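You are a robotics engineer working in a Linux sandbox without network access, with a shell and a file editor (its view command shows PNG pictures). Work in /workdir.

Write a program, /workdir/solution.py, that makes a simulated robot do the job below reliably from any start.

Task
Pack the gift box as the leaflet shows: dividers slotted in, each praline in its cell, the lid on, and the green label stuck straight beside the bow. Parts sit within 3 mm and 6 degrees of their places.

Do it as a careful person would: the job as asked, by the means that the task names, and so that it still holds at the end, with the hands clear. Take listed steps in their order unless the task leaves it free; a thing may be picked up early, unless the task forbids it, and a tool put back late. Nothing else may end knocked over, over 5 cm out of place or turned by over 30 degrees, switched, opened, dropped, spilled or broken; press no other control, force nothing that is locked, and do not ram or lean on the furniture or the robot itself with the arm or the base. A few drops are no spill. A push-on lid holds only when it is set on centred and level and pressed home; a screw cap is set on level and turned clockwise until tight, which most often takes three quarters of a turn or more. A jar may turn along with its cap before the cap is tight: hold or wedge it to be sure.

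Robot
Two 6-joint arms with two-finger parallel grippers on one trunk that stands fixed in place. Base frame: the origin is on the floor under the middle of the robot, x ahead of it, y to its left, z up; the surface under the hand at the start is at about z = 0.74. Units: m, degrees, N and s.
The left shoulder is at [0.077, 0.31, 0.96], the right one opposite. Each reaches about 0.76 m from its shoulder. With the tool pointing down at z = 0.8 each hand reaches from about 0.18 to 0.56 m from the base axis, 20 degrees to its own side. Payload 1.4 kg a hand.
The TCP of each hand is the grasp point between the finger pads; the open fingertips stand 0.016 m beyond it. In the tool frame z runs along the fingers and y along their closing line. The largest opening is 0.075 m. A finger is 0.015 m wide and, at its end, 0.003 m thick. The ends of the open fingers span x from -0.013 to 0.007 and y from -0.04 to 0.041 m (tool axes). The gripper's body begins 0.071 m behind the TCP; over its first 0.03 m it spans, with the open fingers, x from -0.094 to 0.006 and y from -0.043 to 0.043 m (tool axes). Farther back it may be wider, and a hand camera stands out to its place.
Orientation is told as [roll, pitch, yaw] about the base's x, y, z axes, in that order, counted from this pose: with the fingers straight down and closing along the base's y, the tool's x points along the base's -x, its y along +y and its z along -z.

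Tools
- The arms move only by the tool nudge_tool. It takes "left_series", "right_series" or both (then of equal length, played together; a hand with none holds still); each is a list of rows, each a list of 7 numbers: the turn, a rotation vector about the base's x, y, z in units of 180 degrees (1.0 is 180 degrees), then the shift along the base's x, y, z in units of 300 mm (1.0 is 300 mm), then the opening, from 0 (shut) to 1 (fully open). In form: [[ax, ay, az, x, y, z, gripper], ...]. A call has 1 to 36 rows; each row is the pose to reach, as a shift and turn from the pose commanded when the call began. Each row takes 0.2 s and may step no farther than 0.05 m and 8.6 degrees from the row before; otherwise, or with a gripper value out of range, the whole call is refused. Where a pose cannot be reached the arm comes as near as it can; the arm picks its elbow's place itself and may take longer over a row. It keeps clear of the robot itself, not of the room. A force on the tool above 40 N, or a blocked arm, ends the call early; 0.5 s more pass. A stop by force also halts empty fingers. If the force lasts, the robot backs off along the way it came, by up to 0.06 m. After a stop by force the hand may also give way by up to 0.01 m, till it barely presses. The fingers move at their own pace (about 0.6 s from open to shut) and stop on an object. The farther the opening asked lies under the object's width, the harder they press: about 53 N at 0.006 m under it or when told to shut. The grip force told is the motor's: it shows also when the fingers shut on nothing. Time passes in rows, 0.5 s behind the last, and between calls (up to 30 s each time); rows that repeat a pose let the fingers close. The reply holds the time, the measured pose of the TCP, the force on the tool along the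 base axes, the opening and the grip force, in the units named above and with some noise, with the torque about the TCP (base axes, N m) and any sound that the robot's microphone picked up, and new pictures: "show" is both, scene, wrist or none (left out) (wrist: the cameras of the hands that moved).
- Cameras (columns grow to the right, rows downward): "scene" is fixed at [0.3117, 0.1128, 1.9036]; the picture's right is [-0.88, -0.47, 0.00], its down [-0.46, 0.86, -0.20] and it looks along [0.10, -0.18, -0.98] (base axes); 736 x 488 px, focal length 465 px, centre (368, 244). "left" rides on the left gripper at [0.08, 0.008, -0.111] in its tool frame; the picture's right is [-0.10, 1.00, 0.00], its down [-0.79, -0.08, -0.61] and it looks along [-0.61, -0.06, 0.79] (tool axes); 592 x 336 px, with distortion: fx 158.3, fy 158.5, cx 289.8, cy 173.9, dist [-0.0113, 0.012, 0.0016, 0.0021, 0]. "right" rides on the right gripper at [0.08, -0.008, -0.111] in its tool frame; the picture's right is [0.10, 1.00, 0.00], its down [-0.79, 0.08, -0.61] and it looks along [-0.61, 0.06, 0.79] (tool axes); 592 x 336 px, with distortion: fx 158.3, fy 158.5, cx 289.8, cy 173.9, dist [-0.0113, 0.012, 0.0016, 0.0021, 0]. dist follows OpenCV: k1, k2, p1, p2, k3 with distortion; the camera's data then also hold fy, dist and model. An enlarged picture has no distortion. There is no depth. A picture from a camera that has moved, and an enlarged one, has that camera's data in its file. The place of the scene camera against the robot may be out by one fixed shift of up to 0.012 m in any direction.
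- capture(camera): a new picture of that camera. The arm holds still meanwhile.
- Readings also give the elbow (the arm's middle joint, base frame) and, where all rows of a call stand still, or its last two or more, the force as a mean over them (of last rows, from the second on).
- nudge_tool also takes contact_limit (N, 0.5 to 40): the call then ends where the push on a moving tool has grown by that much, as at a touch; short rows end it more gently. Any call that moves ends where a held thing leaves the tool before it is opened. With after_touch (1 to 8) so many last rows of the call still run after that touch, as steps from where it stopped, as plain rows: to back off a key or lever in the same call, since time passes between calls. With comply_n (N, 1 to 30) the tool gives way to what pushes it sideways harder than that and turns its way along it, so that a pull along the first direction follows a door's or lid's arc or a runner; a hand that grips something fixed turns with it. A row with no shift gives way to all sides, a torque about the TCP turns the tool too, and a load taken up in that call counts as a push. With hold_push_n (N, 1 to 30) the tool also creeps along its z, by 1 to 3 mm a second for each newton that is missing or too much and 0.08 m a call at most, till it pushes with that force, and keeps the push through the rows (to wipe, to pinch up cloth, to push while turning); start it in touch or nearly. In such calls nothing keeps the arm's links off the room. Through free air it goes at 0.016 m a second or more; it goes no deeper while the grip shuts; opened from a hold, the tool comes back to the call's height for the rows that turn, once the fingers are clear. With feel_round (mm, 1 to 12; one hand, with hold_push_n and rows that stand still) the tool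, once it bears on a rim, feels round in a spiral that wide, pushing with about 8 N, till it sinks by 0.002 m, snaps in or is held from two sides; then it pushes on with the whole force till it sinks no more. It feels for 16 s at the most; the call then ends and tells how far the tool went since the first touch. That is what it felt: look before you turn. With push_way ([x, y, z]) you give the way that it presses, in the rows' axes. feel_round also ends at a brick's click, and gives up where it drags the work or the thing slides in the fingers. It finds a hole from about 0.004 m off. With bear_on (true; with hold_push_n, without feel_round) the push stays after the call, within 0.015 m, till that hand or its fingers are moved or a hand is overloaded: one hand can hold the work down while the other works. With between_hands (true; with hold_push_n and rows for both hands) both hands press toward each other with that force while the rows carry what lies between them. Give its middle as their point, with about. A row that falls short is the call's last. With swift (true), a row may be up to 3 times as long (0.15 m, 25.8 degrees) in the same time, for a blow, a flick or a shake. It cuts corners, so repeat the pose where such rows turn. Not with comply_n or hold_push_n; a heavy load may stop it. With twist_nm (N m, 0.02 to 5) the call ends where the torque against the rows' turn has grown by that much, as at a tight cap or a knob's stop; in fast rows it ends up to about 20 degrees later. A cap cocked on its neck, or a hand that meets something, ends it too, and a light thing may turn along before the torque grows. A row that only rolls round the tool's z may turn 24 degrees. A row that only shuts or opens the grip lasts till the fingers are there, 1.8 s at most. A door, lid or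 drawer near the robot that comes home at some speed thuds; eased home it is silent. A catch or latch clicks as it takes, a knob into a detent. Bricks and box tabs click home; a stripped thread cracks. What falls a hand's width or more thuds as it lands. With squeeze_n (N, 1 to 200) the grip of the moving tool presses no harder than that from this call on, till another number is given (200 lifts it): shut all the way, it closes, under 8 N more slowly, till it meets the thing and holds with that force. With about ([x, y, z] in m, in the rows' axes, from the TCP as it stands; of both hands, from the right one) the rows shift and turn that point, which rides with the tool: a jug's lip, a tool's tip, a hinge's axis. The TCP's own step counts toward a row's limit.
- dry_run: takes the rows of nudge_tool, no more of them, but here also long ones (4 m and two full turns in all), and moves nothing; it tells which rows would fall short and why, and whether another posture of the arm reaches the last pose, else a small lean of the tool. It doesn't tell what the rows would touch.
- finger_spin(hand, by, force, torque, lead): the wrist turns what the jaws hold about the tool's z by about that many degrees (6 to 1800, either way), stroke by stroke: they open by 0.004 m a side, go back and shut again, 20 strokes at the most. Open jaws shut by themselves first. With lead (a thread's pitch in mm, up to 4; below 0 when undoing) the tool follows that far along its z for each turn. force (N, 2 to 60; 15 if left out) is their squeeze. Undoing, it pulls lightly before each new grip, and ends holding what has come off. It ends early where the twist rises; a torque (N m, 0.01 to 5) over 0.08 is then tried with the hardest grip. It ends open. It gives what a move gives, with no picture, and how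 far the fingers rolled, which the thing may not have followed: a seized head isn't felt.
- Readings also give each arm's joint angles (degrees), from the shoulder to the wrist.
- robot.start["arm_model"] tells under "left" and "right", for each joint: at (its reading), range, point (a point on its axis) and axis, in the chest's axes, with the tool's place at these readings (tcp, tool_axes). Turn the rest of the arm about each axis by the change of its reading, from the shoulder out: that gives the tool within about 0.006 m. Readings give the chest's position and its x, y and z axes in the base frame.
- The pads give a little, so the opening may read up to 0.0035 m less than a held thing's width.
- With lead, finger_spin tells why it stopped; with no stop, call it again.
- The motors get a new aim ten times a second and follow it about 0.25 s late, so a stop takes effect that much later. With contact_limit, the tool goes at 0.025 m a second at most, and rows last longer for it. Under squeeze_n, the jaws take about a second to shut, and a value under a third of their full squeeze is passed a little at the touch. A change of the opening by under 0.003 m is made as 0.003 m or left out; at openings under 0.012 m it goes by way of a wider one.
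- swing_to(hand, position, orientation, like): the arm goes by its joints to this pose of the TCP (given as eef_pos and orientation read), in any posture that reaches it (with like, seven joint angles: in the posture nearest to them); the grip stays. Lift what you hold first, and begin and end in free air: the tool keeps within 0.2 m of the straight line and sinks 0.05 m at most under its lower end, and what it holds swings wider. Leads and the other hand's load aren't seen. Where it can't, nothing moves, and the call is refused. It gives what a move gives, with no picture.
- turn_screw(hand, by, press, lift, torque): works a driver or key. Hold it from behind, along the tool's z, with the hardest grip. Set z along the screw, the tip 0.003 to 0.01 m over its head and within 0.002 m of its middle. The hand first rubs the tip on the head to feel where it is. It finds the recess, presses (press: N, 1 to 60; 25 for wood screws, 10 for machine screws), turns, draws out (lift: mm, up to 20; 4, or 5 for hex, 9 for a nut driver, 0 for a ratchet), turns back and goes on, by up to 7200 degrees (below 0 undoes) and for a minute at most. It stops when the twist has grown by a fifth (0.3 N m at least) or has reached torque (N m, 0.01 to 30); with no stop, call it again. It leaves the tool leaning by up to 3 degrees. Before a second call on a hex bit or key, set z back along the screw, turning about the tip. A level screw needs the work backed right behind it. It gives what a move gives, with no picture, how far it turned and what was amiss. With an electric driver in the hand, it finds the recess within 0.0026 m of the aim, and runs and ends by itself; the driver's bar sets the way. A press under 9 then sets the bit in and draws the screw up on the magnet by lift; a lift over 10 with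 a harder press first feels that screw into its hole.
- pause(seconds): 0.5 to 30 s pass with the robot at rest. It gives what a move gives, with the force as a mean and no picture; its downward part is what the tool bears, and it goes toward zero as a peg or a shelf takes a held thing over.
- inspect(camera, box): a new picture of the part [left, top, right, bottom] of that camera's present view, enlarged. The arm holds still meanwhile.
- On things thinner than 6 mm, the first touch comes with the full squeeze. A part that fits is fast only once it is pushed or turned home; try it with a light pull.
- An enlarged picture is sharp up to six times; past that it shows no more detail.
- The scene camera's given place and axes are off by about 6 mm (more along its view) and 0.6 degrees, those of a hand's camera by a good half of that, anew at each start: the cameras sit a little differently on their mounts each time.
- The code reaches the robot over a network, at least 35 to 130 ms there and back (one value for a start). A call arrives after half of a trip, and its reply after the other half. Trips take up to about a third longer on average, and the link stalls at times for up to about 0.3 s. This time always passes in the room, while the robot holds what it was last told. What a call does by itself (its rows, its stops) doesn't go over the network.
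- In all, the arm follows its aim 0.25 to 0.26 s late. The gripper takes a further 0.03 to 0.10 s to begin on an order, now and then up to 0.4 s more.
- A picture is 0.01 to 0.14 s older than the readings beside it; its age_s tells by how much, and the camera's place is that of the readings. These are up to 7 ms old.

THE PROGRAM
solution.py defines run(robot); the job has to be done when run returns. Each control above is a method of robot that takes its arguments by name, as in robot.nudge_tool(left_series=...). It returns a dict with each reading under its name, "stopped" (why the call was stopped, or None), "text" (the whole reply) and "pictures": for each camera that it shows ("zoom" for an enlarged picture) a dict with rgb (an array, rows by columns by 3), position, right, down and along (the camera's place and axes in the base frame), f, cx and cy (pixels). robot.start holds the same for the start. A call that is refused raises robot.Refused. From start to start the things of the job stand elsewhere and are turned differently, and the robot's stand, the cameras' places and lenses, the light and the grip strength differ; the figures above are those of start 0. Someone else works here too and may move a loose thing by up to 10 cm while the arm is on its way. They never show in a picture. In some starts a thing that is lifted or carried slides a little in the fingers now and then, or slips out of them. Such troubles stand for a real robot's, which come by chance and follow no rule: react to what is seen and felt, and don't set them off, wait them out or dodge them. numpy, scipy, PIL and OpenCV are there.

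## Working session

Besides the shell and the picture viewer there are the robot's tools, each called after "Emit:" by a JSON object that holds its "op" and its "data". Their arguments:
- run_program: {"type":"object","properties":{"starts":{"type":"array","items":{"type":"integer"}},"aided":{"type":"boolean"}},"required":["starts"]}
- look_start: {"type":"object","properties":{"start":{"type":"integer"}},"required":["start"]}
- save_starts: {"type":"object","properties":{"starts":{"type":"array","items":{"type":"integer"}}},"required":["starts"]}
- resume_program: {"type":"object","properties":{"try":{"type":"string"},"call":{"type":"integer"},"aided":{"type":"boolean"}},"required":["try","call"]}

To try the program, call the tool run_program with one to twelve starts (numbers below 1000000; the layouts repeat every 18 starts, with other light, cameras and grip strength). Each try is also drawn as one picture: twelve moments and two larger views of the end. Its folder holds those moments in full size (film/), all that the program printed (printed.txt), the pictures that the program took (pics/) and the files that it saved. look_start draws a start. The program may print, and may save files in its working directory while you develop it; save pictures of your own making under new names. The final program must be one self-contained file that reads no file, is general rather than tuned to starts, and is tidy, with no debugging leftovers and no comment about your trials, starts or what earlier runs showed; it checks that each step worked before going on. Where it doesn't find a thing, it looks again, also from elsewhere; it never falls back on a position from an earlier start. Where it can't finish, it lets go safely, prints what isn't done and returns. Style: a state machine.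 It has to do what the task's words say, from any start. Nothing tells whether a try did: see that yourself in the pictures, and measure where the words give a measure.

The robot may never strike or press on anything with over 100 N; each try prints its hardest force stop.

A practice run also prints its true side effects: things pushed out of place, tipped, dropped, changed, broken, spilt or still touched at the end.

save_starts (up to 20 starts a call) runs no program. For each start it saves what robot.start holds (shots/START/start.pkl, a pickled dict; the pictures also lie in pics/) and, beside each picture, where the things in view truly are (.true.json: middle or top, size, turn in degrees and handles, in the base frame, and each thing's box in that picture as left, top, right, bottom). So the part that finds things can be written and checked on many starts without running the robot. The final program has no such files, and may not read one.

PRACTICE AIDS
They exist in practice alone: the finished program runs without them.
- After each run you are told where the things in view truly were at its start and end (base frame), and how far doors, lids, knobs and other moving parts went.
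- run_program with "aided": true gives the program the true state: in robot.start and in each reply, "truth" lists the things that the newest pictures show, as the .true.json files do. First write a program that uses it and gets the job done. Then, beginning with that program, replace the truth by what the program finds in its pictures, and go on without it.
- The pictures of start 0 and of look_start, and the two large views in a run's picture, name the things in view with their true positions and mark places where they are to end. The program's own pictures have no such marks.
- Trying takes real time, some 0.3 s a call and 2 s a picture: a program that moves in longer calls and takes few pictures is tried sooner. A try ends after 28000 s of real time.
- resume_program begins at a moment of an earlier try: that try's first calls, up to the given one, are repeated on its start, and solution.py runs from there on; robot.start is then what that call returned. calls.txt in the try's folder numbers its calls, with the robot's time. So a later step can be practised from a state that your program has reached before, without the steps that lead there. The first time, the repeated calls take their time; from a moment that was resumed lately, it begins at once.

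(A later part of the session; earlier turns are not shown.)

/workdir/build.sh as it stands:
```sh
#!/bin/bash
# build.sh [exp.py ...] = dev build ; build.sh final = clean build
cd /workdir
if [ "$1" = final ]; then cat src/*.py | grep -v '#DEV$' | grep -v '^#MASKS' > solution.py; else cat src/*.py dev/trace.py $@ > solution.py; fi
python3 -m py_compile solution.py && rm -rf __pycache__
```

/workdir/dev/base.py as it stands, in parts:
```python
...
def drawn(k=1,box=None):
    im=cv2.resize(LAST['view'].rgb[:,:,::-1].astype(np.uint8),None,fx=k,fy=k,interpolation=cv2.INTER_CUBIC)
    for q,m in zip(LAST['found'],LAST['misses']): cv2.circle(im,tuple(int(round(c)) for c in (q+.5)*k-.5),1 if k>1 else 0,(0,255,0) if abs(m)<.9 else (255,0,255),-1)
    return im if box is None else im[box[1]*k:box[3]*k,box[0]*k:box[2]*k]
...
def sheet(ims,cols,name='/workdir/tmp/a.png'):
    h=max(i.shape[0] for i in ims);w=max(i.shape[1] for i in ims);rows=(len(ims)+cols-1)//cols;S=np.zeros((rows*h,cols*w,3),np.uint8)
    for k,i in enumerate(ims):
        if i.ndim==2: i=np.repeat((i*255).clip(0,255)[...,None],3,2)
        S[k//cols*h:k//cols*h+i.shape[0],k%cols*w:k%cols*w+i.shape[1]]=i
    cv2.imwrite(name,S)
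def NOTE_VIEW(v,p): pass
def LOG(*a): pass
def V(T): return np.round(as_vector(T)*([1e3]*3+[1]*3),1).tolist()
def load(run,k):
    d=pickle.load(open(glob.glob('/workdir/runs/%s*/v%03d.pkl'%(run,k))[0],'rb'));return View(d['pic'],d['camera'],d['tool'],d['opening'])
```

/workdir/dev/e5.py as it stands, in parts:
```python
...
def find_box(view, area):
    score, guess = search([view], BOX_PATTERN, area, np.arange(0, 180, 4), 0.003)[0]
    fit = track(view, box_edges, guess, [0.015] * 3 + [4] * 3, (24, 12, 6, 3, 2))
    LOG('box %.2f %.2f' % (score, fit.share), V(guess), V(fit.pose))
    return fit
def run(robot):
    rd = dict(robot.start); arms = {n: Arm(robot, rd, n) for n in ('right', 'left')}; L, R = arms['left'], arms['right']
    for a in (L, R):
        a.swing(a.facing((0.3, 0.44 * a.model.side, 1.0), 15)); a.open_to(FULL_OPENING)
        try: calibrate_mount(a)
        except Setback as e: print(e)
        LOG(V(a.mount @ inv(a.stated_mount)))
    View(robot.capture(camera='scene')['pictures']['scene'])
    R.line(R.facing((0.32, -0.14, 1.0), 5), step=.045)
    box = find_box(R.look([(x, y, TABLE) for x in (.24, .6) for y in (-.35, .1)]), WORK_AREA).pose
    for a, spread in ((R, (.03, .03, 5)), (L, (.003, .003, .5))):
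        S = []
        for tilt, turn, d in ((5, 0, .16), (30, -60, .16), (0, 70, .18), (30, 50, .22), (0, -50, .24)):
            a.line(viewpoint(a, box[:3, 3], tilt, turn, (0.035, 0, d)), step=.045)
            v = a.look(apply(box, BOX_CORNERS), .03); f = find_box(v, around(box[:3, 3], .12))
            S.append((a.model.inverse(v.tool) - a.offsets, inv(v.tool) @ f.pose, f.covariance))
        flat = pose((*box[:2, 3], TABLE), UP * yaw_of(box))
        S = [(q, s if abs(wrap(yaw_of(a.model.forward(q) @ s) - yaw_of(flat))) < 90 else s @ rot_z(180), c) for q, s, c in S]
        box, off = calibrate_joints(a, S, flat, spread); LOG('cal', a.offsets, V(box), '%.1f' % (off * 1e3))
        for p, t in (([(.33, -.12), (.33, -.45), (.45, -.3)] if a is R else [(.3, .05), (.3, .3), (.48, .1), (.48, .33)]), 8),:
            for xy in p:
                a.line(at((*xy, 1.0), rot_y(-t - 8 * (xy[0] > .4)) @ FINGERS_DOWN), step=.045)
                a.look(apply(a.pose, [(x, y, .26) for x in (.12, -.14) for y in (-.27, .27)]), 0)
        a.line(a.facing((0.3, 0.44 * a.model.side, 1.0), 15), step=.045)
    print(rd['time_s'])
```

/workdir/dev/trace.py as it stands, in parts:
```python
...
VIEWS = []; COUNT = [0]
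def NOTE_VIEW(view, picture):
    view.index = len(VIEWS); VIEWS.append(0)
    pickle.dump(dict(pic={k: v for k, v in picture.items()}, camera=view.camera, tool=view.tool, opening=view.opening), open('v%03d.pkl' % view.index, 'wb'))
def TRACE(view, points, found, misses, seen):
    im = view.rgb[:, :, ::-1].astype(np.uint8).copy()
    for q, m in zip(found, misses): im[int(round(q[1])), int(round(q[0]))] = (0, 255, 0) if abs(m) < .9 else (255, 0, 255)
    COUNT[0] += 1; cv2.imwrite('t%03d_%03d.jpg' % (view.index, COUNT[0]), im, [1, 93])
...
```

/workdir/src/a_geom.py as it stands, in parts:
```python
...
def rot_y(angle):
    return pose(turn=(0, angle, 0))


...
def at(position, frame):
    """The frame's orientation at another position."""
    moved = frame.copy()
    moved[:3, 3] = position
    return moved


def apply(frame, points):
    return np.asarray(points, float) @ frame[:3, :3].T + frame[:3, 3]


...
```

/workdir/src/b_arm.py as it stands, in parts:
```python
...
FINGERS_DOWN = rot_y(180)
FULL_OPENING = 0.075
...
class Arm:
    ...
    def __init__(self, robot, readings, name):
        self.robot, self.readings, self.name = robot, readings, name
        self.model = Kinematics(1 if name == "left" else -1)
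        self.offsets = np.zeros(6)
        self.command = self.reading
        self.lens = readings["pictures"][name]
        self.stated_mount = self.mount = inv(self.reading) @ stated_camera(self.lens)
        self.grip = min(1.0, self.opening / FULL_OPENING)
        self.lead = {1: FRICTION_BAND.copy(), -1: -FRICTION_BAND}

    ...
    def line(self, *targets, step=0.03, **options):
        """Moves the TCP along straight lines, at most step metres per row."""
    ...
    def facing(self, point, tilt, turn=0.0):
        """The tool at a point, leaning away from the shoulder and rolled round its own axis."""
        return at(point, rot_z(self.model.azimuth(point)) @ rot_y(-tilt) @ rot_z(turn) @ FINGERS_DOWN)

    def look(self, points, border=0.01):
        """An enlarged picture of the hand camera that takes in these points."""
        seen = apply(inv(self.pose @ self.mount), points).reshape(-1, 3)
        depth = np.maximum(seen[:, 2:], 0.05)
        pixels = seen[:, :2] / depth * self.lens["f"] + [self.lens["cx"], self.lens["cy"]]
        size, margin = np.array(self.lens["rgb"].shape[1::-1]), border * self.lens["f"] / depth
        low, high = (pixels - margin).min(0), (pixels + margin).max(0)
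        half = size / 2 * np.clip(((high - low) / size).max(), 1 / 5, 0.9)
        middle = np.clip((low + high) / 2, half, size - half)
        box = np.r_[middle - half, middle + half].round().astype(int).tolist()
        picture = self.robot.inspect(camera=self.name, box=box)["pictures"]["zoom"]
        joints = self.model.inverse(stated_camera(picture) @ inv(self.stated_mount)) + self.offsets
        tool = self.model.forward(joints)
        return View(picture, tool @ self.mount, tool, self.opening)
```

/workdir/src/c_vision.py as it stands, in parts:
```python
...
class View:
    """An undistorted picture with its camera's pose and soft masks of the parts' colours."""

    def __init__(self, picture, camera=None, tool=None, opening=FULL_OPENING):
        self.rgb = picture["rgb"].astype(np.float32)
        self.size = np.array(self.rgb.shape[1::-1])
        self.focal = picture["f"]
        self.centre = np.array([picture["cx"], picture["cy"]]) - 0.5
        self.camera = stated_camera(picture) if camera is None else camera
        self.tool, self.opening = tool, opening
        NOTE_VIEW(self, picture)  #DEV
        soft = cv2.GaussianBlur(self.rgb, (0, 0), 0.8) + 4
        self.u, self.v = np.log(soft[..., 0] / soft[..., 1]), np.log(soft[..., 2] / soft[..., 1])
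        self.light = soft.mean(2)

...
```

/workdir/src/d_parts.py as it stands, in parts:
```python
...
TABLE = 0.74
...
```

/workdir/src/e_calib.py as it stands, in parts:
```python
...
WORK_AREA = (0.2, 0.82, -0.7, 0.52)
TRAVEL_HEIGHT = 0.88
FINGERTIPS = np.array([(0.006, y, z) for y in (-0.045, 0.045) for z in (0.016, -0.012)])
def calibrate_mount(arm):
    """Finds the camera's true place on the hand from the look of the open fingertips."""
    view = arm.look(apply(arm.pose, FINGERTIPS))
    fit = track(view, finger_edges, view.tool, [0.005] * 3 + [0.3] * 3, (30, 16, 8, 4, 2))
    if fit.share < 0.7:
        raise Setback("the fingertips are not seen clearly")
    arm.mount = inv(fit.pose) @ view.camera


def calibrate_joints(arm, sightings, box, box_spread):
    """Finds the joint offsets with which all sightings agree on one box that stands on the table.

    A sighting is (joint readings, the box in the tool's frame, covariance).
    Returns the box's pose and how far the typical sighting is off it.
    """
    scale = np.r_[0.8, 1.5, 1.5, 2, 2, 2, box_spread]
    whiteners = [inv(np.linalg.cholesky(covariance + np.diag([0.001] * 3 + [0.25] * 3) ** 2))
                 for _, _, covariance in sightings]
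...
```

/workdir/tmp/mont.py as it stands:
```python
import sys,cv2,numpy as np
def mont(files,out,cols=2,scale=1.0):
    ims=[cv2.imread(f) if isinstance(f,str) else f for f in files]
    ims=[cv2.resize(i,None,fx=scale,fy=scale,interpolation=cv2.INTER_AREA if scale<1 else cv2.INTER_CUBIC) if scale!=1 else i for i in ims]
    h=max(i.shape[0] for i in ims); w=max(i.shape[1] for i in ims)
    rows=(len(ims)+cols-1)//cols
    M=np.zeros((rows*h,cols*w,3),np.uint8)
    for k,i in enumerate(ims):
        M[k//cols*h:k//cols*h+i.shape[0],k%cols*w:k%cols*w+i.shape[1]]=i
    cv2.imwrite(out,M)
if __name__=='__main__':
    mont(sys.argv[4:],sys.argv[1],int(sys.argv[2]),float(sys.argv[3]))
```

Emit:
{"op": "run_program", "data": {"starts": [4]}}

```text
start 4: the program ran to its end; ended at 109 s after 45 calls; force stops 0; side effects: none; picture: runs/010_start4/film.png
truly, at the start (base frame, m): praline box middle [0.536, -0.131, 0.756], turned 92.0 degrees; long divider middle [0.512, -0.485, 0.752], turned -114.0 degrees; short divider middle [0.477, -0.36, 0.752], turned -24.0 degrees; short divider middle [0.457, -0.406, 0.752], turned -24.0 degrees; short divider middle [0.436, -0.451, 0.752], turned -24.0 degrees; short divider middle [0.416, -0.497, 0.752], turned -24.0 degrees; short divider middle [0.396, -0.543, 0.752], turned -24.0 degrees; dark dome praline middle [0.415, 0.138, 0.751], turned 0.0 degrees; dark dome praline middle [0.433, -0.02, 0.751], turned -58.0 degrees; white nut praline middle [0.789, 0.172, 0.749], turned -41.0 degrees; white nut praline middle [0.66, 0.181, 0.754], turned 38.0 degrees; square milk praline middle [0.418, 0.275, 0.75], turned 101.0 degrees; square milk praline middle [0.52, 0.194, 0.755], turned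 -121.0 degrees; pink fluted praline middle [0.595, 0.102, 0.756], turned -90.0 degrees; pink fluted praline middle [0.595, 0.045, 0.756], turned -90.0 degrees; green pistachio praline middle [0.715, 0.138, 0.75], turned -19.0 degrees
truly, at the end (base frame, m): praline box middle [0.536, -0.131, 0.756], turned 92.0 degrees; long divider middle [0.512, -0.485, 0.752], turned -114.0 degrees; short divider middle [0.477, -0.36, 0.752], turned -24.0 degrees; short divider middle [0.457, -0.406, 0.752], turned -24.0 degrees; short divider middle [0.436, -0.451, 0.752], turned -24.0 degrees; short divider middle [0.416, -0.497, 0.752], turned -24.0 degrees; short divider middle [0.396, -0.543, 0.752], turned -24.0 degrees; dark dome praline middle [0.415, 0.138, 0.751], turned 0.0 degrees; dark dome praline middle [0.433, -0.02, 0.751], turned -58.0 degrees; white nut praline middle [0.789, 0.172, 0.749], turned -41.0 degrees; white nut praline middle [0.66, 0.181, 0.754], turned 38.0 degrees; square milk praline middle [0.418, 0.275, 0.75], turned 101.0 degrees; square milk praline middle [0.52, 0.194, 0.755], turned -121.0 degrees; pink fluted praline middle [0.595, 0.102, 0.756], turned -90.0 degrees; pink fluted praline middle [0.595, 0.045, 0.756], turned -90.0 degrees; green pistachio praline middle [0.715, 0.138, 0.75], turned -19.0 degrees
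[0] [-2.8, 3.1, 3.0, 0.2, -0.1, -0.1]
[1] [-3.0, -3.3, 2.6, 0.1, -0.0, -0.1]
[3] box 0.96 0.82 [519.0, -132.0, 740.0, 0.0, 0.0, 88.0] [535.8, -128.8, 732.4, 0.3, -1.9, 91.8]
[4] box 1.28 0.95 [530.8, -127.8, 740.0, 0.0, 0.0, 92.0] [534.6, -127.4, 741.0, 1.1, -0.9, 92.0]
[5] box 1.23 0.87 [533.8, -127.8, 740.0, 0.0, 0.0, 92.0] [538.7, -127.4, 740.7, 0.7, -1.2, 92.0]
[6] box 0.95 0.57 [530.8, -130.8, 740.0, 0.0, 0.0, 92.0] [532.4, -130.4, 739.1, 2.3, -1.3, 92.3]
[7] box 1.13 0.81 [530.8, -127.8, 740.0, 0.0, 0.0, 92.0] [535.3, -126.6, 737.2, 1.2, -1.3, 92.5]
[8] box 1.26 0.92 [530.8, -124.8, 740.0, 0.0, 0.0, 92.0] [535.5, -126.2, 742.2, 1.0, -1.1, 92.0]
[8] cal [ 0.01 -0.2   0.36  0.03  1.03 -0.97] [535.5, -134.7, 740.0, 0.0, 0.0, 92.7] 2.5
[12] box 1.12 0.75 [524.5, -127.7, 740.0, 0.0, 0.0, 96.0] [532.0, -130.1, 738.2, 0.7, 3.1, 93.5]
[13] box 0.95 0.61 [527.5, -121.7, 740.0, 0.0, 0.0, 92.0] [533.6, -133.3, 734.2, -0.1, 1.5, 93.6]
[14] box 1.26 0.91 [530.5, -133.7, 740.0, 0.0, 0.0, 96.0] [534.4, -131.8, 741.7, -0.0, 3.0, 93.7]
[15] box 1.24 0.90 [527.5, -133.7, 740.0, 0.0, 0.0, 96.0] [530.6, -135.4, 741.3, 0.0, 2.9, 93.3]
[16] box 1.06 0.71 [524.5, -127.7, 740.0, 0.0, 0.0, 96.0] [529.2, -129.4, 735.9, 1.5, 2.2, 93.7]
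[16] cal [ 1.1   0.09 -0.15 -0.46  2.15 -1.17] [535.9, -132.6, 740.0, 0.0, 0.0, 92.5] 2.2
108.5
```

```bash
cd /workdir && cat > dev/sv.py <<'E'
exec(open('/workdir/dev/base.py').read())
run=sys.argv[1];ks=[int(k) for k in sys.argv[3:]]
sheet([load(run,k).rgb[:,:,::-1].astype(np.uint8) for k in ks],int(sys.argv[2]))
E
python3 dev/sv.py 010 3 9 10 11 17 18 19 20 4 13
```

```text
(no output)
```

View /workdir/tmp/a.png

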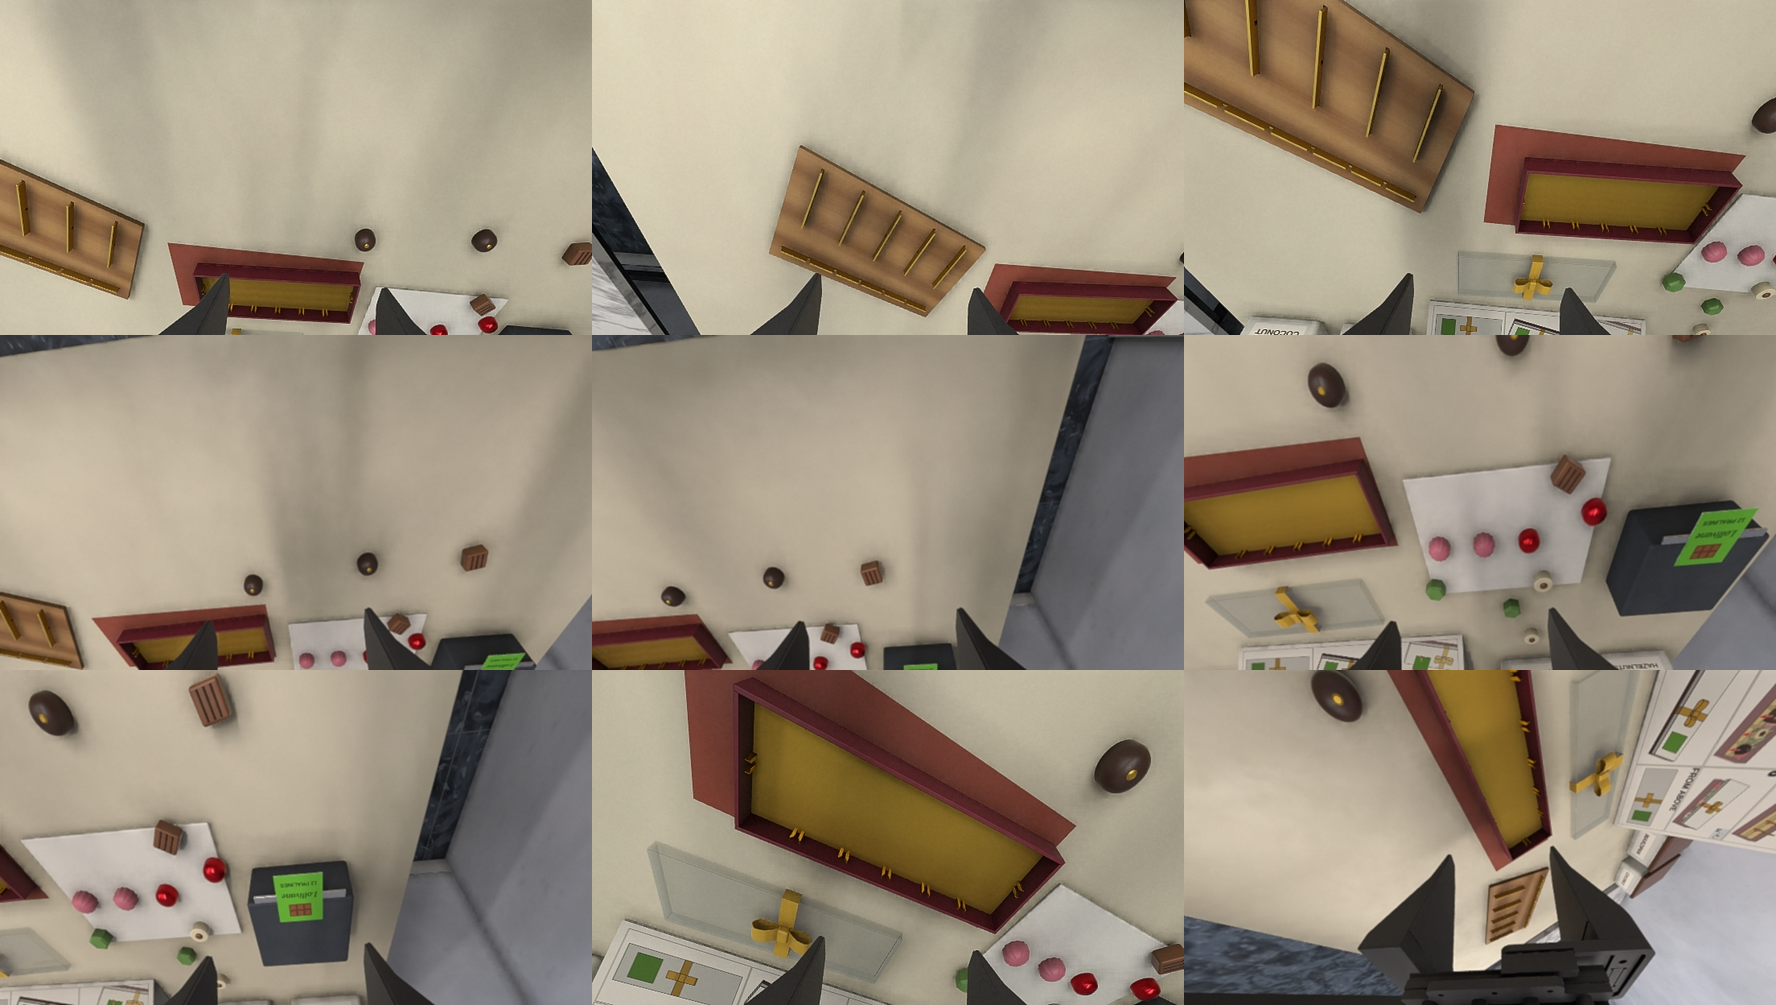

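```bash
cd /workdir && python3 - <<'E'
p='/workdir/src/b_arm.py';s=open(p).read()
s=s.replace("        self.grip = min(1.0","        self.gains = np.ones(3)\n        self.grip = min(1.0")
s=s.replace("return View(picture, tool @ self.mount, tool, self.opening)","return View(picture, tool @ self.mount, tool, self.opening, self.gains)")
open(p,'w').write(s)
p='/workdir/src/c_vision.py';s=open(p).read()
s=s.replace("opening=FULL_OPENING):","opening=FULL_OPENING, gains=1.0):").replace('picture["rgb"].astype(np.float32)','(picture["rgb"] * gains).astype(np.float32)')
s=s.replace("NOTE_VIEW(self, picture)","NOTE_VIEW(self, picture, gains)")
open(p,'w').write(s)
p='/workdir/src/e_calib.py';s=open(p).read()
s=s.replace('''    arm.mount = inv(fit.pose) @ view.camera
''','''    arm.mount = inv(fit.pose) @ view.camera


def balance_colours(arm):
    """Scales the camera's colours so that the table, which fills most of this view, looks as usual."""
    arm.gains = np.ones(3)
    view = arm.look([(x, y, TABLE) for x in (0.25, 0.42) for y in (-0.15, 0.15)], 0)
    bright = view.light > np.percentile(view.light, 40)
    gains = np.exp([TABLE_HUE[0] - np.median(view.u[bright]), 0, TABLE_HUE[1] - np.median(view.v[bright])])
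    arm.gains = gains / gains.mean()
''').replace("TRAVEL_HEIGHT","TABLE_HUE = (0.02, -0.15)\nTRAVEL_HEIGHT")
open(p,'w').write(s)
for p in ('dev/trace.py','dev/base.py'):
    s=open(p).read()
    s=s.replace("NOTE_VIEW(view, picture)","NOTE_VIEW(view, picture, gains)").replace("opening=view.opening)","opening=view.opening, gains=gains)").replace("NOTE_VIEW(v,p)","NOTE_VIEW(v,p,g)").replace("d['opening'])","d['opening'],d.get('gains',1.))").replace(".astype(np.uint8).copy()",".clip(0,255).astype(np.uint8).copy()").replace("::-1].astype(np.uint8),None","::-1].clip(0,255).astype(np.uint8),None")
    open(p,'w').write(s)
p='dev/e5.py';s=open(p).read()
s=s.replace("""    View(robot.capture(camera='scene')['pictures']['scene'])
    R.line(R.facing((0.32, -0.14, 1.0), 5), step=.045)
    box = find_box(R.look([(x, y, TABLE) for x in (.24, .6) for y in (-.35, .1)]), WORK_AREA).pose
""","""    R.line(at((0.36, -0.12, 1.0), rot_y(-15) @ FINGERS_DOWN), step=.045); balance_colours(R)
    box = find_box(R.look(apply(R.pose, [(x, y, .26) for x in (.12, -.14) for y in (-.27, .27)]), 0), WORK_AREA).pose
""")
s=s.replace("        S = []\n","        S = []\n        if a is L: a.line(at((0.36, 0.1, 1.0), rot_y(-15) @ FINGERS_DOWN), step=.045); balance_colours(a)\n")
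s=s.replace("([(.33, -.12), (.33, -.45), (.45, -.3)] if a is R else [(.3, .05), (.3, .3), (.48, .1), (.48, .33)]), 8),","([(.48, -.1), (.42, -.45)] if a is R else [(.36, .08), (.52, .06), (.52, .26), (.36, .32)]), 15),").replace("8 * (xy[0] > .4)","10 * (xy[0] > .45)")
s=s.replace("    LOG('box %.2f %.2f' % (score, fit.share), V(guess), V(fit.pose))\n","    print('%.2f/%.2f' % (score, fit.share), end=' ')\n").replace("LOG('cal', a.offsets,","LOG('cal', a.gains, a.offsets,")
open(p,'w').write(s)
E
sed -i 's/::-1\].astype/::-1].clip(0,255).astype/' dev/sv.py; ./build.sh dev/e5.py && echo ok
```

```text
ok
```

Emit:
{"op": "run_program", "data": {"starts": [20,26,30,25,35,27]}}

```text
start 20: the program ran to its end; ended at 108 s after 45 calls; force stops 0; side effects: none; picture: runs/011_start20/film.png
truly, at the start (base frame, m): praline box middle [0.491, -0.157, 0.756], turned -99.0 degrees; long divider middle [0.539, -0.466, 0.752], turned -107.0 degrees; short divider middle [0.489, -0.346, 0.752], turned -17.0 degrees; short divider middle [0.474, -0.394, 0.752], turned -17.0 degrees; short divider middle [0.46, -0.441, 0.752], turned -17.0 degrees; short divider middle [0.445, -0.489, 0.752], turned -17.0 degrees; short divider middle [0.43, -0.537, 0.752], turned -17.0 degrees; dark dome praline middle [0.434, 0.109, 0.751], turned 94.0 degrees; dark dome praline middle [0.526, 0.072, 0.756], turned 143.0 degrees; white nut praline middle [0.721, 0.277, 0.749], turned 19.0 degrees; white nut praline middle [0.768, 0.198, 0.749], turned 100.0 degrees; square milk praline middle [0.635, 0.284, 0.75], turned 56.0 degrees; square milk praline middle [0.549, 0.162, 0.755], turned -99.0 degrees; pink fluted praline middle [0.577, 0.103, 0.756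], turned -123.0 degrees; pink fluted praline middle [0.595, 0.044, 0.756], turned -90.0 degrees; green pistachio praline middle [0.652, 0.102, 0.755], turned -90.0 degrees
truly, at the end (base frame, m): praline box middle [0.491, -0.157, 0.756], turned -99.0 degrees; long divider middle [0.539, -0.466, 0.752], turned -107.0 degrees; short divider middle [0.489, -0.346, 0.752], turned -17.0 degrees; short divider middle [0.474, -0.394, 0.752], turned -17.0 degrees; short divider middle [0.46, -0.441, 0.752], turned -17.0 degrees; short divider middle [0.445, -0.489, 0.752], turned -17.0 degrees; short divider middle [0.43, -0.537, 0.752], turned -17.0 degrees; dark dome praline middle [0.434, 0.109, 0.751], turned 94.0 degrees; dark dome praline middle [0.526, 0.072, 0.756], turned 143.0 degrees; white nut praline middle [0.721, 0.277, 0.749], turned 19.0 degrees; white nut praline middle [0.768, 0.198, 0.749], turned 100.0 degrees; square milk praline middle [0.635, 0.284, 0.75], turned 56.0 degrees; square milk praline middle [0.549, 0.162, 0.755], turned -99.0 degrees; pink fluted praline middle [0.577, 0.103, 0.756], turned -123.0 degrees; pink fluted praline middle [0.595, 0.044, 0.756], turned -90.0 degrees; green pistachio praline middle [0.652, 0.102, 0.755], turned -90.0 degrees
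the fingertips are not seen clearly
[0] [0.0, 0.0, 0.0, 0.0, 0.0, 0.0]
[1] [-1.4, 2.9, 0.6, -0.1, -0.1, 0.1]
1.15/0.72 1.11/0.52 1.06/0.65 0.89/0.56 1.08/0.68 1.10/0.69 [8] cal [1.06 1.01 0.93] [-0.08 -0.45  0.15 -2.41 -0.3  -0.56] [501.6, -155.7, 740.0, 0.0, 0.0, 80.7] 2.6
1.21/0.69 0.90/0.53 1.17/0.80 1.25/0.87 1.05/0.61 [16] cal [1.02 1.02 0.96] [-1.46  2.03 -1.91  1.76 -1.1   1.67] [491.4, -154.6, 740.0, 0.0, 0.0, 81.6] 6.8
107.5

start 26: the program ran to its end; ended at 106 s after 45 calls; force stops 0; side effects: none; picture: runs/011_start26/film.png
truly, at the start (base frame, m): praline box middle [0.39, -0.141, 0.756], turned 58.0 degrees; long divider middle [0.587, -0.408, 0.752], turned -60.0 degrees; short divider middle [0.464, -0.364, 0.752], turned 30.0 degrees; short divider middle [0.49, -0.407, 0.752], turned 30.0 degrees; short divider middle [0.515, -0.45, 0.752], turned 30.0 degrees; short divider middle [0.54, -0.493, 0.752], turned 30.0 degrees; short divider middle [0.566, -0.536, 0.752], turned 30.0 degrees; dark dome praline middle [0.488, 0.151, 0.756], turned -90.0 degrees; dark dome praline middle [0.478, 0.096, 0.756], turned -87.0 degrees; white nut praline middle [0.666, 0.287, 0.749], turned 34.0 degrees; white nut praline middle [0.72, 0.213, 0.749], turned 92.0 degrees; square milk praline middle [0.466, 0.283, 0.755], turned -40.0 degrees; square milk praline middle [0.41, 0.111, 0.75], turned -170.0 degrees; pink fluted praline middle [0.577, 0.156, 0.756], turned 22.0 degrees; pink fluted praline middle [0.545, 0.094, 0.756], turned -90.0 degrees; green pistachio praline middle [0.692, 0.114, 0.75], turned 154.0 degrees
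truly, at the end (base frame, m): praline box middle [0.39, -0.141, 0.756], turned 58.0 degrees; long divider middle [0.587, -0.408, 0.752], turned -60.0 degrees; short divider middle [0.464, -0.364, 0.752], turned 30.0 degrees; short divider middle [0.49, -0.407, 0.752], turned 30.0 degrees; short divider middle [0.515, -0.45, 0.752], turned 30.0 degrees; short divider middle [0.54, -0.493, 0.752], turned 30.0 degrees; short divider middle [0.566, -0.536, 0.752], turned 30.0 degrees; dark dome praline middle [0.488, 0.151, 0.756], turned -90.0 degrees; dark dome praline middle [0.478, 0.096, 0.756], turned -87.0 degrees; white nut praline middle [0.666, 0.287, 0.749], turned 34.0 degrees; white nut praline middle [0.72, 0.213, 0.749], turned 92.0 degrees; square milk praline middle [0.466, 0.283, 0.755], turned -40.0 degrees; square milk praline middle [0.41, 0.111, 0.75], turned -170.0 degrees; pink fluted praline middle [0.577, 0.156, 0.756], turned 22.0 degrees; pink fluted praline middle [0.545, 0.094, 0.756], turned -90.0 degrees; green pistachio praline middle [0.692, 0.114, 0.75], turned 154.0 degrees
the fingertips are not seen clearly
[0] [0.0, 0.0, -0.0, 0.0, 0.0, 0.0]
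[1] [0.4, -1.4, 3.7, -0.2, 0.0, 0.1]
1.14/0.61 0.83/0.50 1.24/0.72 0.96/0.62 0.90/0.48 1.06/0.63 [8] cal [0.96 1.   1.03] [-0.03  0.06 -0.69  2.23  0.13 -1.53] [382.1, -140.9, 740.0, 0.0, 0.0, 59.4] 2.6
1.27/0.78 1.09/0.67 1.15/0.57 1.25/0.72 1.15/0.75 [16] cal [1.05 0.99 0.96] [-0.38 -0.08  0.24  2.94 -0.17  3.6 ] [380.6, -138.9, 740.0, 0.0, 0.0, 59.3] 2.1
105.9

start 30: the program ran to its end; ended at 108 s after 45 calls; force stops 0; side effects: none; picture: runs/011_start30/film.png
truly, at the start (base frame, m): praline box middle [0.402, -0.098, 0.756], turned 82.0 degrees; long divider middle [0.476, -0.4, 0.752], turned -72.0 degrees; short divider middle [0.366, -0.331, 0.752], turned 18.0 degrees; short divider middle [0.382, -0.378, 0.752], turned 18.0 degrees; short divider middle [0.397, -0.426, 0.752], turned 18.0 degrees; short divider middle [0.413, -0.474, 0.752], turned 18.0 degrees; short divider middle [0.428, -0.521, 0.752], turned 18.0 degrees; dark dome praline middle [0.396, 0.12, 0.756], turned 143.0 degrees; dark dome praline middle [0.378, 0.061, 0.754], turned -57.0 degrees; white nut praline middle [0.725, 0.238, 0.749], turned 97.0 degrees; white nut praline middle [0.511, 0.269, 0.752], turned 97.0 degrees; square milk praline middle [0.334, 0.29, 0.754], turned -67.0 degrees; square milk praline middle [0.351, 0.201, 0.755], turned 48.0 degrees; pink fluted praline middle [0.441, 0.164, 0.756], turned -78.0 degrees; pink fluted praline middle [0.435, 0.073, 0.754], turned -98.0 degrees; green pistachio praline middle [0.522, 0.178, 0.755], turned -154.0 degrees
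truly, at the end (base frame, m): praline box middle [0.402, -0.098, 0.756], turned 82.0 degrees; long divider middle [0.476, -0.4, 0.752], turned -72.0 degrees; short divider middle [0.366, -0.331, 0.752], turned 18.0 degrees; short divider middle [0.382, -0.378, 0.752], turned 18.0 degrees; short divider middle [0.397, -0.426, 0.752], turned 18.0 degrees; short divider middle [0.413, -0.474, 0.752], turned 18.0 degrees; short divider middle [0.428, -0.521, 0.752], turned 18.0 degrees; dark dome praline middle [0.396, 0.12, 0.756], turned 143.0 degrees; dark dome praline middle [0.378, 0.061, 0.754], turned -57.0 degrees; white nut praline middle [0.725, 0.238, 0.749], turned 97.0 degrees; white nut praline middle [0.511, 0.269, 0.752], turned 97.0 degrees; square milk praline middle [0.334, 0.29, 0.754], turned -67.0 degrees; square milk praline middle [0.351, 0.201, 0.755], turned 48.0 degrees; pink fluted praline middle [0.441, 0.164, 0.756], turned -78.0 degrees; pink fluted praline middle [0.435, 0.073, 0.754], turned -98.0 degrees; green pistachio praline middle [0.522, 0.178, 0.755], turned -154.0 degrees
[0] [-3.3, 0.8, 2.4, -0.1, -0.1, 0.1]
[1] [2.0, -0.0, -0.2, 0.1, -0.0, -0.1]
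1.19/0.69 0.94/0.47 1.21/0.80 0.89/0.56 1.04/0.52 1.09/0.51 [8] cal [1.02 1.   0.98] [-0.03  0.84 -0.47  2.66  1.93 -4.48] [393.3, -104.7, 740.0, 0.0, 0.0, 81.8] 3.2
1.01/0.56 0.92/0.58 1.06/0.51 1.20/0.85 0.90/0.54 [16] cal [0.99 1.   1.01] [ 0.59  0.72 -0.58  2.75  2.32  0.94] [390.1, -97.1, 740.0, 0.0, 0.0, 81.7] 1.6
107.7

start 25: the program ran to its end; ended at 106 s after 45 calls; force stops 0; side effects: none; picture: runs/011_start25/film.png
truly, at the start (base frame, m): praline box middle [0.402, -0.07, 0.756], turned -23.0 degrees; long divider middle [0.667, -0.334, 0.752], turned -93.0 degrees; short divider middle [0.588, -0.23, 0.752], turned -3.0 degrees; short divider middle [0.586, -0.28, 0.752], turned -3.0 degrees; short divider middle [0.584, -0.33, 0.752], turned -3.0 degrees; short divider middle [0.581, -0.38, 0.752], turned -3.0 degrees; short divider middle [0.579, -0.43, 0.752], turned -3.0 degrees; dark dome praline middle [0.403, 0.257, 0.751], turned -135.0 degrees; dark dome praline middle [0.305, 0.164, 0.751], turned -17.0 degrees; white nut praline middle [0.684, 0.273, 0.749], turned -1.0 degrees; white nut praline middle [0.63, 0.253, 0.754], turned -4.0 degrees; square milk praline middle [0.416, 0.42, 0.75], turned -163.0 degrees; square milk praline middle [0.497, 0.29, 0.755], turned 1.0 degrees; pink fluted praline middle [0.555, 0.193, 0.756], turned -89.0 degrees; pink fluted praline middle [0.556, 0.136, 0.756], turned -89.0 degrees; green pistachio praline middle [0.645, 0.197, 0.753], turned -46.0 degrees
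truly, at the end (base frame, m): praline box middle [0.402, -0.07, 0.756], turned -23.0 degrees; long divider middle [0.667, -0.334, 0.752], turned -93.0 degrees; short divider middle [0.588, -0.23, 0.752], turned -3.0 degrees; short divider middle [0.586, -0.28, 0.752], turned -3.0 degrees; short divider middle [0.584, -0.33, 0.752], turned -3.0 degrees; short divider middle [0.581, -0.38, 0.752], turned -3.0 degrees; short divider middle [0.579, -0.43, 0.752], turned -3.0 degrees; dark dome praline middle [0.403, 0.257, 0.751], turned -135.0 degrees; dark dome praline middle [0.305, 0.164, 0.751], turned -17.0 degrees; white nut praline middle [0.684, 0.273, 0.749], turned -1.0 degrees; white nut praline middle [0.63, 0.253, 0.754], turned -4.0 degrees; square milk praline middle [0.416, 0.42, 0.75], turned -163.0 degrees; square milk praline middle [0.497, 0.29, 0.755], turned 1.0 degrees; pink fluted praline middle [0.555, 0.193, 0.756], turned -89.0 degrees; pink fluted praline middle [0.556, 0.136, 0.756], turned -89.0 degrees; green pistachio praline middle [0.645, 0.197, 0.753], turned -46.0 degrees
[0] [-3.3, 1.8, -1.0, 0.0, 0.0, -0.0]
the fingertips are not seen clearly
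[1] [0.0, 0.0, 0.0, 0.0, 0.0, 0.0]
1.13/0.63 1.16/0.69 1.08/0.59 1.05/0.61 1.15/0.65 0.97/0.59 [8] cal [1.01 0.99 1.  ] [ 0.12  1.01 -0.55 -1.82  1.88  2.93] [410.2, -71.3, 740.0, 0.0, 0.0, 157.1] 1.7
0.97/0.57 1.12/0.69 0.89/0.54 0.87/0.57 1.10/0.72 [16] cal [0.99 1.   1.01] [-0.65 -0.16  1.21  2.43  0.09 -2.94] [394.6, -63.5, 740.0, 0.0, 0.0, 157.2] 3.5
105.7

start 35: the program ran to its end; ended at 108 s after 45 calls; force stops 0; side effects: none; picture: runs/011_start35/film.png
truly, at the start (base frame, m): praline box middle [0.411, -0.224, 0.756], turned 152.0 degrees; long divider middle [0.529, -0.532, 0.752], turned -107.0 degrees; short divider middle [0.48, -0.411, 0.752], turned -17.0 degrees; short divider middle [0.465, -0.459, 0.752], turned -17.0 degrees; short divider middle [0.45, -0.507, 0.752], turned -17.0 degrees; short divider middle [0.435, -0.555, 0.752], turned -17.0 degrees; short divider middle [0.42, -0.602, 0.752], turned -17.0 degrees; dark dome praline middle [0.466, 0.017, 0.755], turned -38.0 degrees; dark dome praline middle [0.418, -0.038, 0.751], turned -14.0 degrees; white nut praline middle [0.618, 0.151, 0.754], turned -94.0 degrees; white nut praline middle [0.619, 0.106, 0.754], turned 177.0 degrees; square milk praline middle [0.445, 0.292, 0.75], turned -12.0 degrees; square milk praline middle [0.372, 0.13, 0.75], turned 76.0 degrees; pink fluted praline middle [0.554, 0.041, 0.756], turned -94.0 degrees; pink fluted praline middle [0.527, -0.027, 0.756], turned -74.0 degrees; green pistachio praline middle [0.611, 0.037, 0.755], turned -94.0 degrees
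truly, at the end (base frame, m): praline box middle [0.411, -0.224, 0.756], turned 152.0 degrees; long divider middle [0.529, -0.532, 0.752], turned -107.0 degrees; short divider middle [0.48, -0.411, 0.752], turned -17.0 degrees; short divider middle [0.465, -0.459, 0.752], turned -17.0 degrees; short divider middle [0.45, -0.507, 0.752], turned -17.0 degrees; short divider middle [0.435, -0.555, 0.752], turned -17.0 degrees; short divider middle [0.42, -0.602, 0.752], turned -17.0 degrees; dark dome praline middle [0.466, 0.017, 0.755], turned -38.0 degrees; dark dome praline middle [0.418, -0.038, 0.751], turned -14.0 degrees; white nut praline middle [0.618, 0.151, 0.754], turned -94.0 degrees; white nut praline middle [0.619, 0.106, 0.754], turned 177.0 degrees; square milk praline middle [0.445, 0.292, 0.75], turned -12.0 degrees; square milk praline middle [0.372, 0.13, 0.75], turned 76.0 degrees; pink fluted praline middle [0.554, 0.041, 0.756], turned -94.0 degrees; pink fluted praline middle [0.527, -0.027, 0.756], turned -74.0 degrees; green pistachio praline middle [0.611, 0.037, 0.755], turned -94.0 degrees
[0] [-0.1, 4.9, -0.2, -0.0, -0.0, 0.0]
[1] [0.5, 5.5, 3.6, -0.3, -0.0, 0.2]
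0.96/0.54 0.99/0.59 0.84/0.53 1.07/0.75 1.24/0.84 0.83/0.40 [8] cal [1.03 1.   0.96] [ 0.01  0.74 -1.02  1.22 -1.07  3.28] [408.7, -220.0, 740.0, 0.0, 0.0, 151.9] 2.7
1.11/0.60 1.13/0.67 0.83/0.51 0.94/0.55 1.11/0.73 [16] cal [1.03 1.   0.97] [-0.76  0.75 -0.7   3.51 -0.7  -3.91] [406.2, -219.7, 740.0, 0.0, 0.0, 152.3] 3.9
107.6

start 27: the program ran to its end; ended at 110 s after 45 calls; force stops 0; side effects: none; picture: runs/011_start27/film.png
truly, at the start (base frame, m): praline box middle [0.469, -0.128, 0.756], turned -88.0 degrees; long divider middle [0.526, -0.449, 0.752], turned -100.0 degrees; short divider middle [0.461, -0.337, 0.752], turned -10.0 degrees; short divider middle [0.452, -0.386, 0.752], turned -10.0 degrees; short divider middle [0.444, -0.435, 0.752], turned -10.0 degrees; short divider middle [0.435, -0.484, 0.752], turned -10.0 degrees; short divider middle [0.427, -0.534, 0.752], turned -10.0 degrees; dark dome praline middle [0.397, 0.143, 0.756], turned -69.0 degrees; dark dome praline middle [0.402, 0.064, 0.756], turned 79.0 degrees; white nut praline middle [0.629, 0.145, 0.749], turned 20.0 degrees; white nut praline middle [0.64, 0.223, 0.749], turned 146.0 degrees; square milk praline middle [0.441, 0.232, 0.755], turned 40.0 degrees; square milk praline middle [0.417, 0.186, 0.755], turned -86.0 degrees; pink fluted praline middle [0.477, 0.133, 0.756], turned -86.0 degrees; pink fluted praline middle [0.513, 0.057, 0.756], turned -3.0 degrees; green pistachio praline middle [0.706, 0.194, 0.75], turned 143.0 degrees
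truly, at the end (base frame, m): praline box middle [0.469, -0.128, 0.756], turned -88.0 degrees; long divider middle [0.526, -0.449, 0.752], turned -100.0 degrees; short divider middle [0.461, -0.337, 0.752], turned -10.0 degrees; short divider middle [0.452, -0.386, 0.752], turned -10.0 degrees; short divider middle [0.444, -0.435, 0.752], turned -10.0 degrees; short divider middle [0.435, -0.484, 0.752], turned -10.0 degrees; short divider middle [0.427, -0.534, 0.752], turned -10.0 degrees; dark dome praline middle [0.397, 0.143, 0.756], turned -69.0 degrees; dark dome praline middle [0.402, 0.064, 0.756], turned 79.0 degrees; white nut praline middle [0.629, 0.145, 0.749], turned 20.0 degrees; white nut praline middle [0.64, 0.223, 0.749], turned 146.0 degrees; square milk praline middle [0.441, 0.232, 0.755], turned 40.0 degrees; square milk praline middle [0.417, 0.186, 0.755], turned -86.0 degrees; pink fluted praline middle [0.477, 0.133, 0.756], turned -86.0 degrees; pink fluted praline middle [0.513, 0.057, 0.756], turned -3.0 degrees; green pistachio praline middle [0.706, 0.194, 0.75], turned 143.0 degrees
the fingertips are not seen clearly
[0] [0.0, 0.0, 0.0, 0.0, 0.0, 0.0]
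[1] [-1.6, -0.2, -1.7, 0.2, -0.0, -0.2]
1.17/0.68 1.07/0.65 1.11/0.72 0.92/0.48 1.08/0.44 1.09/0.64 [8] cal [0.98 0.99 1.03] [ 0.03  0.98 -0.43  4.    0.88 -0.73] [454.1, -125.9, 740.0, 0.0, 0.0, 91.5] 11.3
1.14/0.50 1.03/0.48 1.19/0.52 1.18/0.55 1.09/0.51 [16] cal [1.01 0.99 1.  ] [ 0.64 -0.03  1.62  1.75  1.53 -2.73] [454.1, -125.0, 740.0, 0.0, 0.0, 91.5] 4.9
109.8
```

```bash
cd /workdir && python3 tmp/mont.py tmp/a.png 4 0.75 runs/011_start20/t000* runs/011_start26/t000* runs/011_start25/t001* runs/011_start27/t000* runs/011_start27/t00[4-8]* runs/011_start27/t01[2-6]* runs/011_start35/t008* runs/011_start20/t013*
```

```text
(no output)
```

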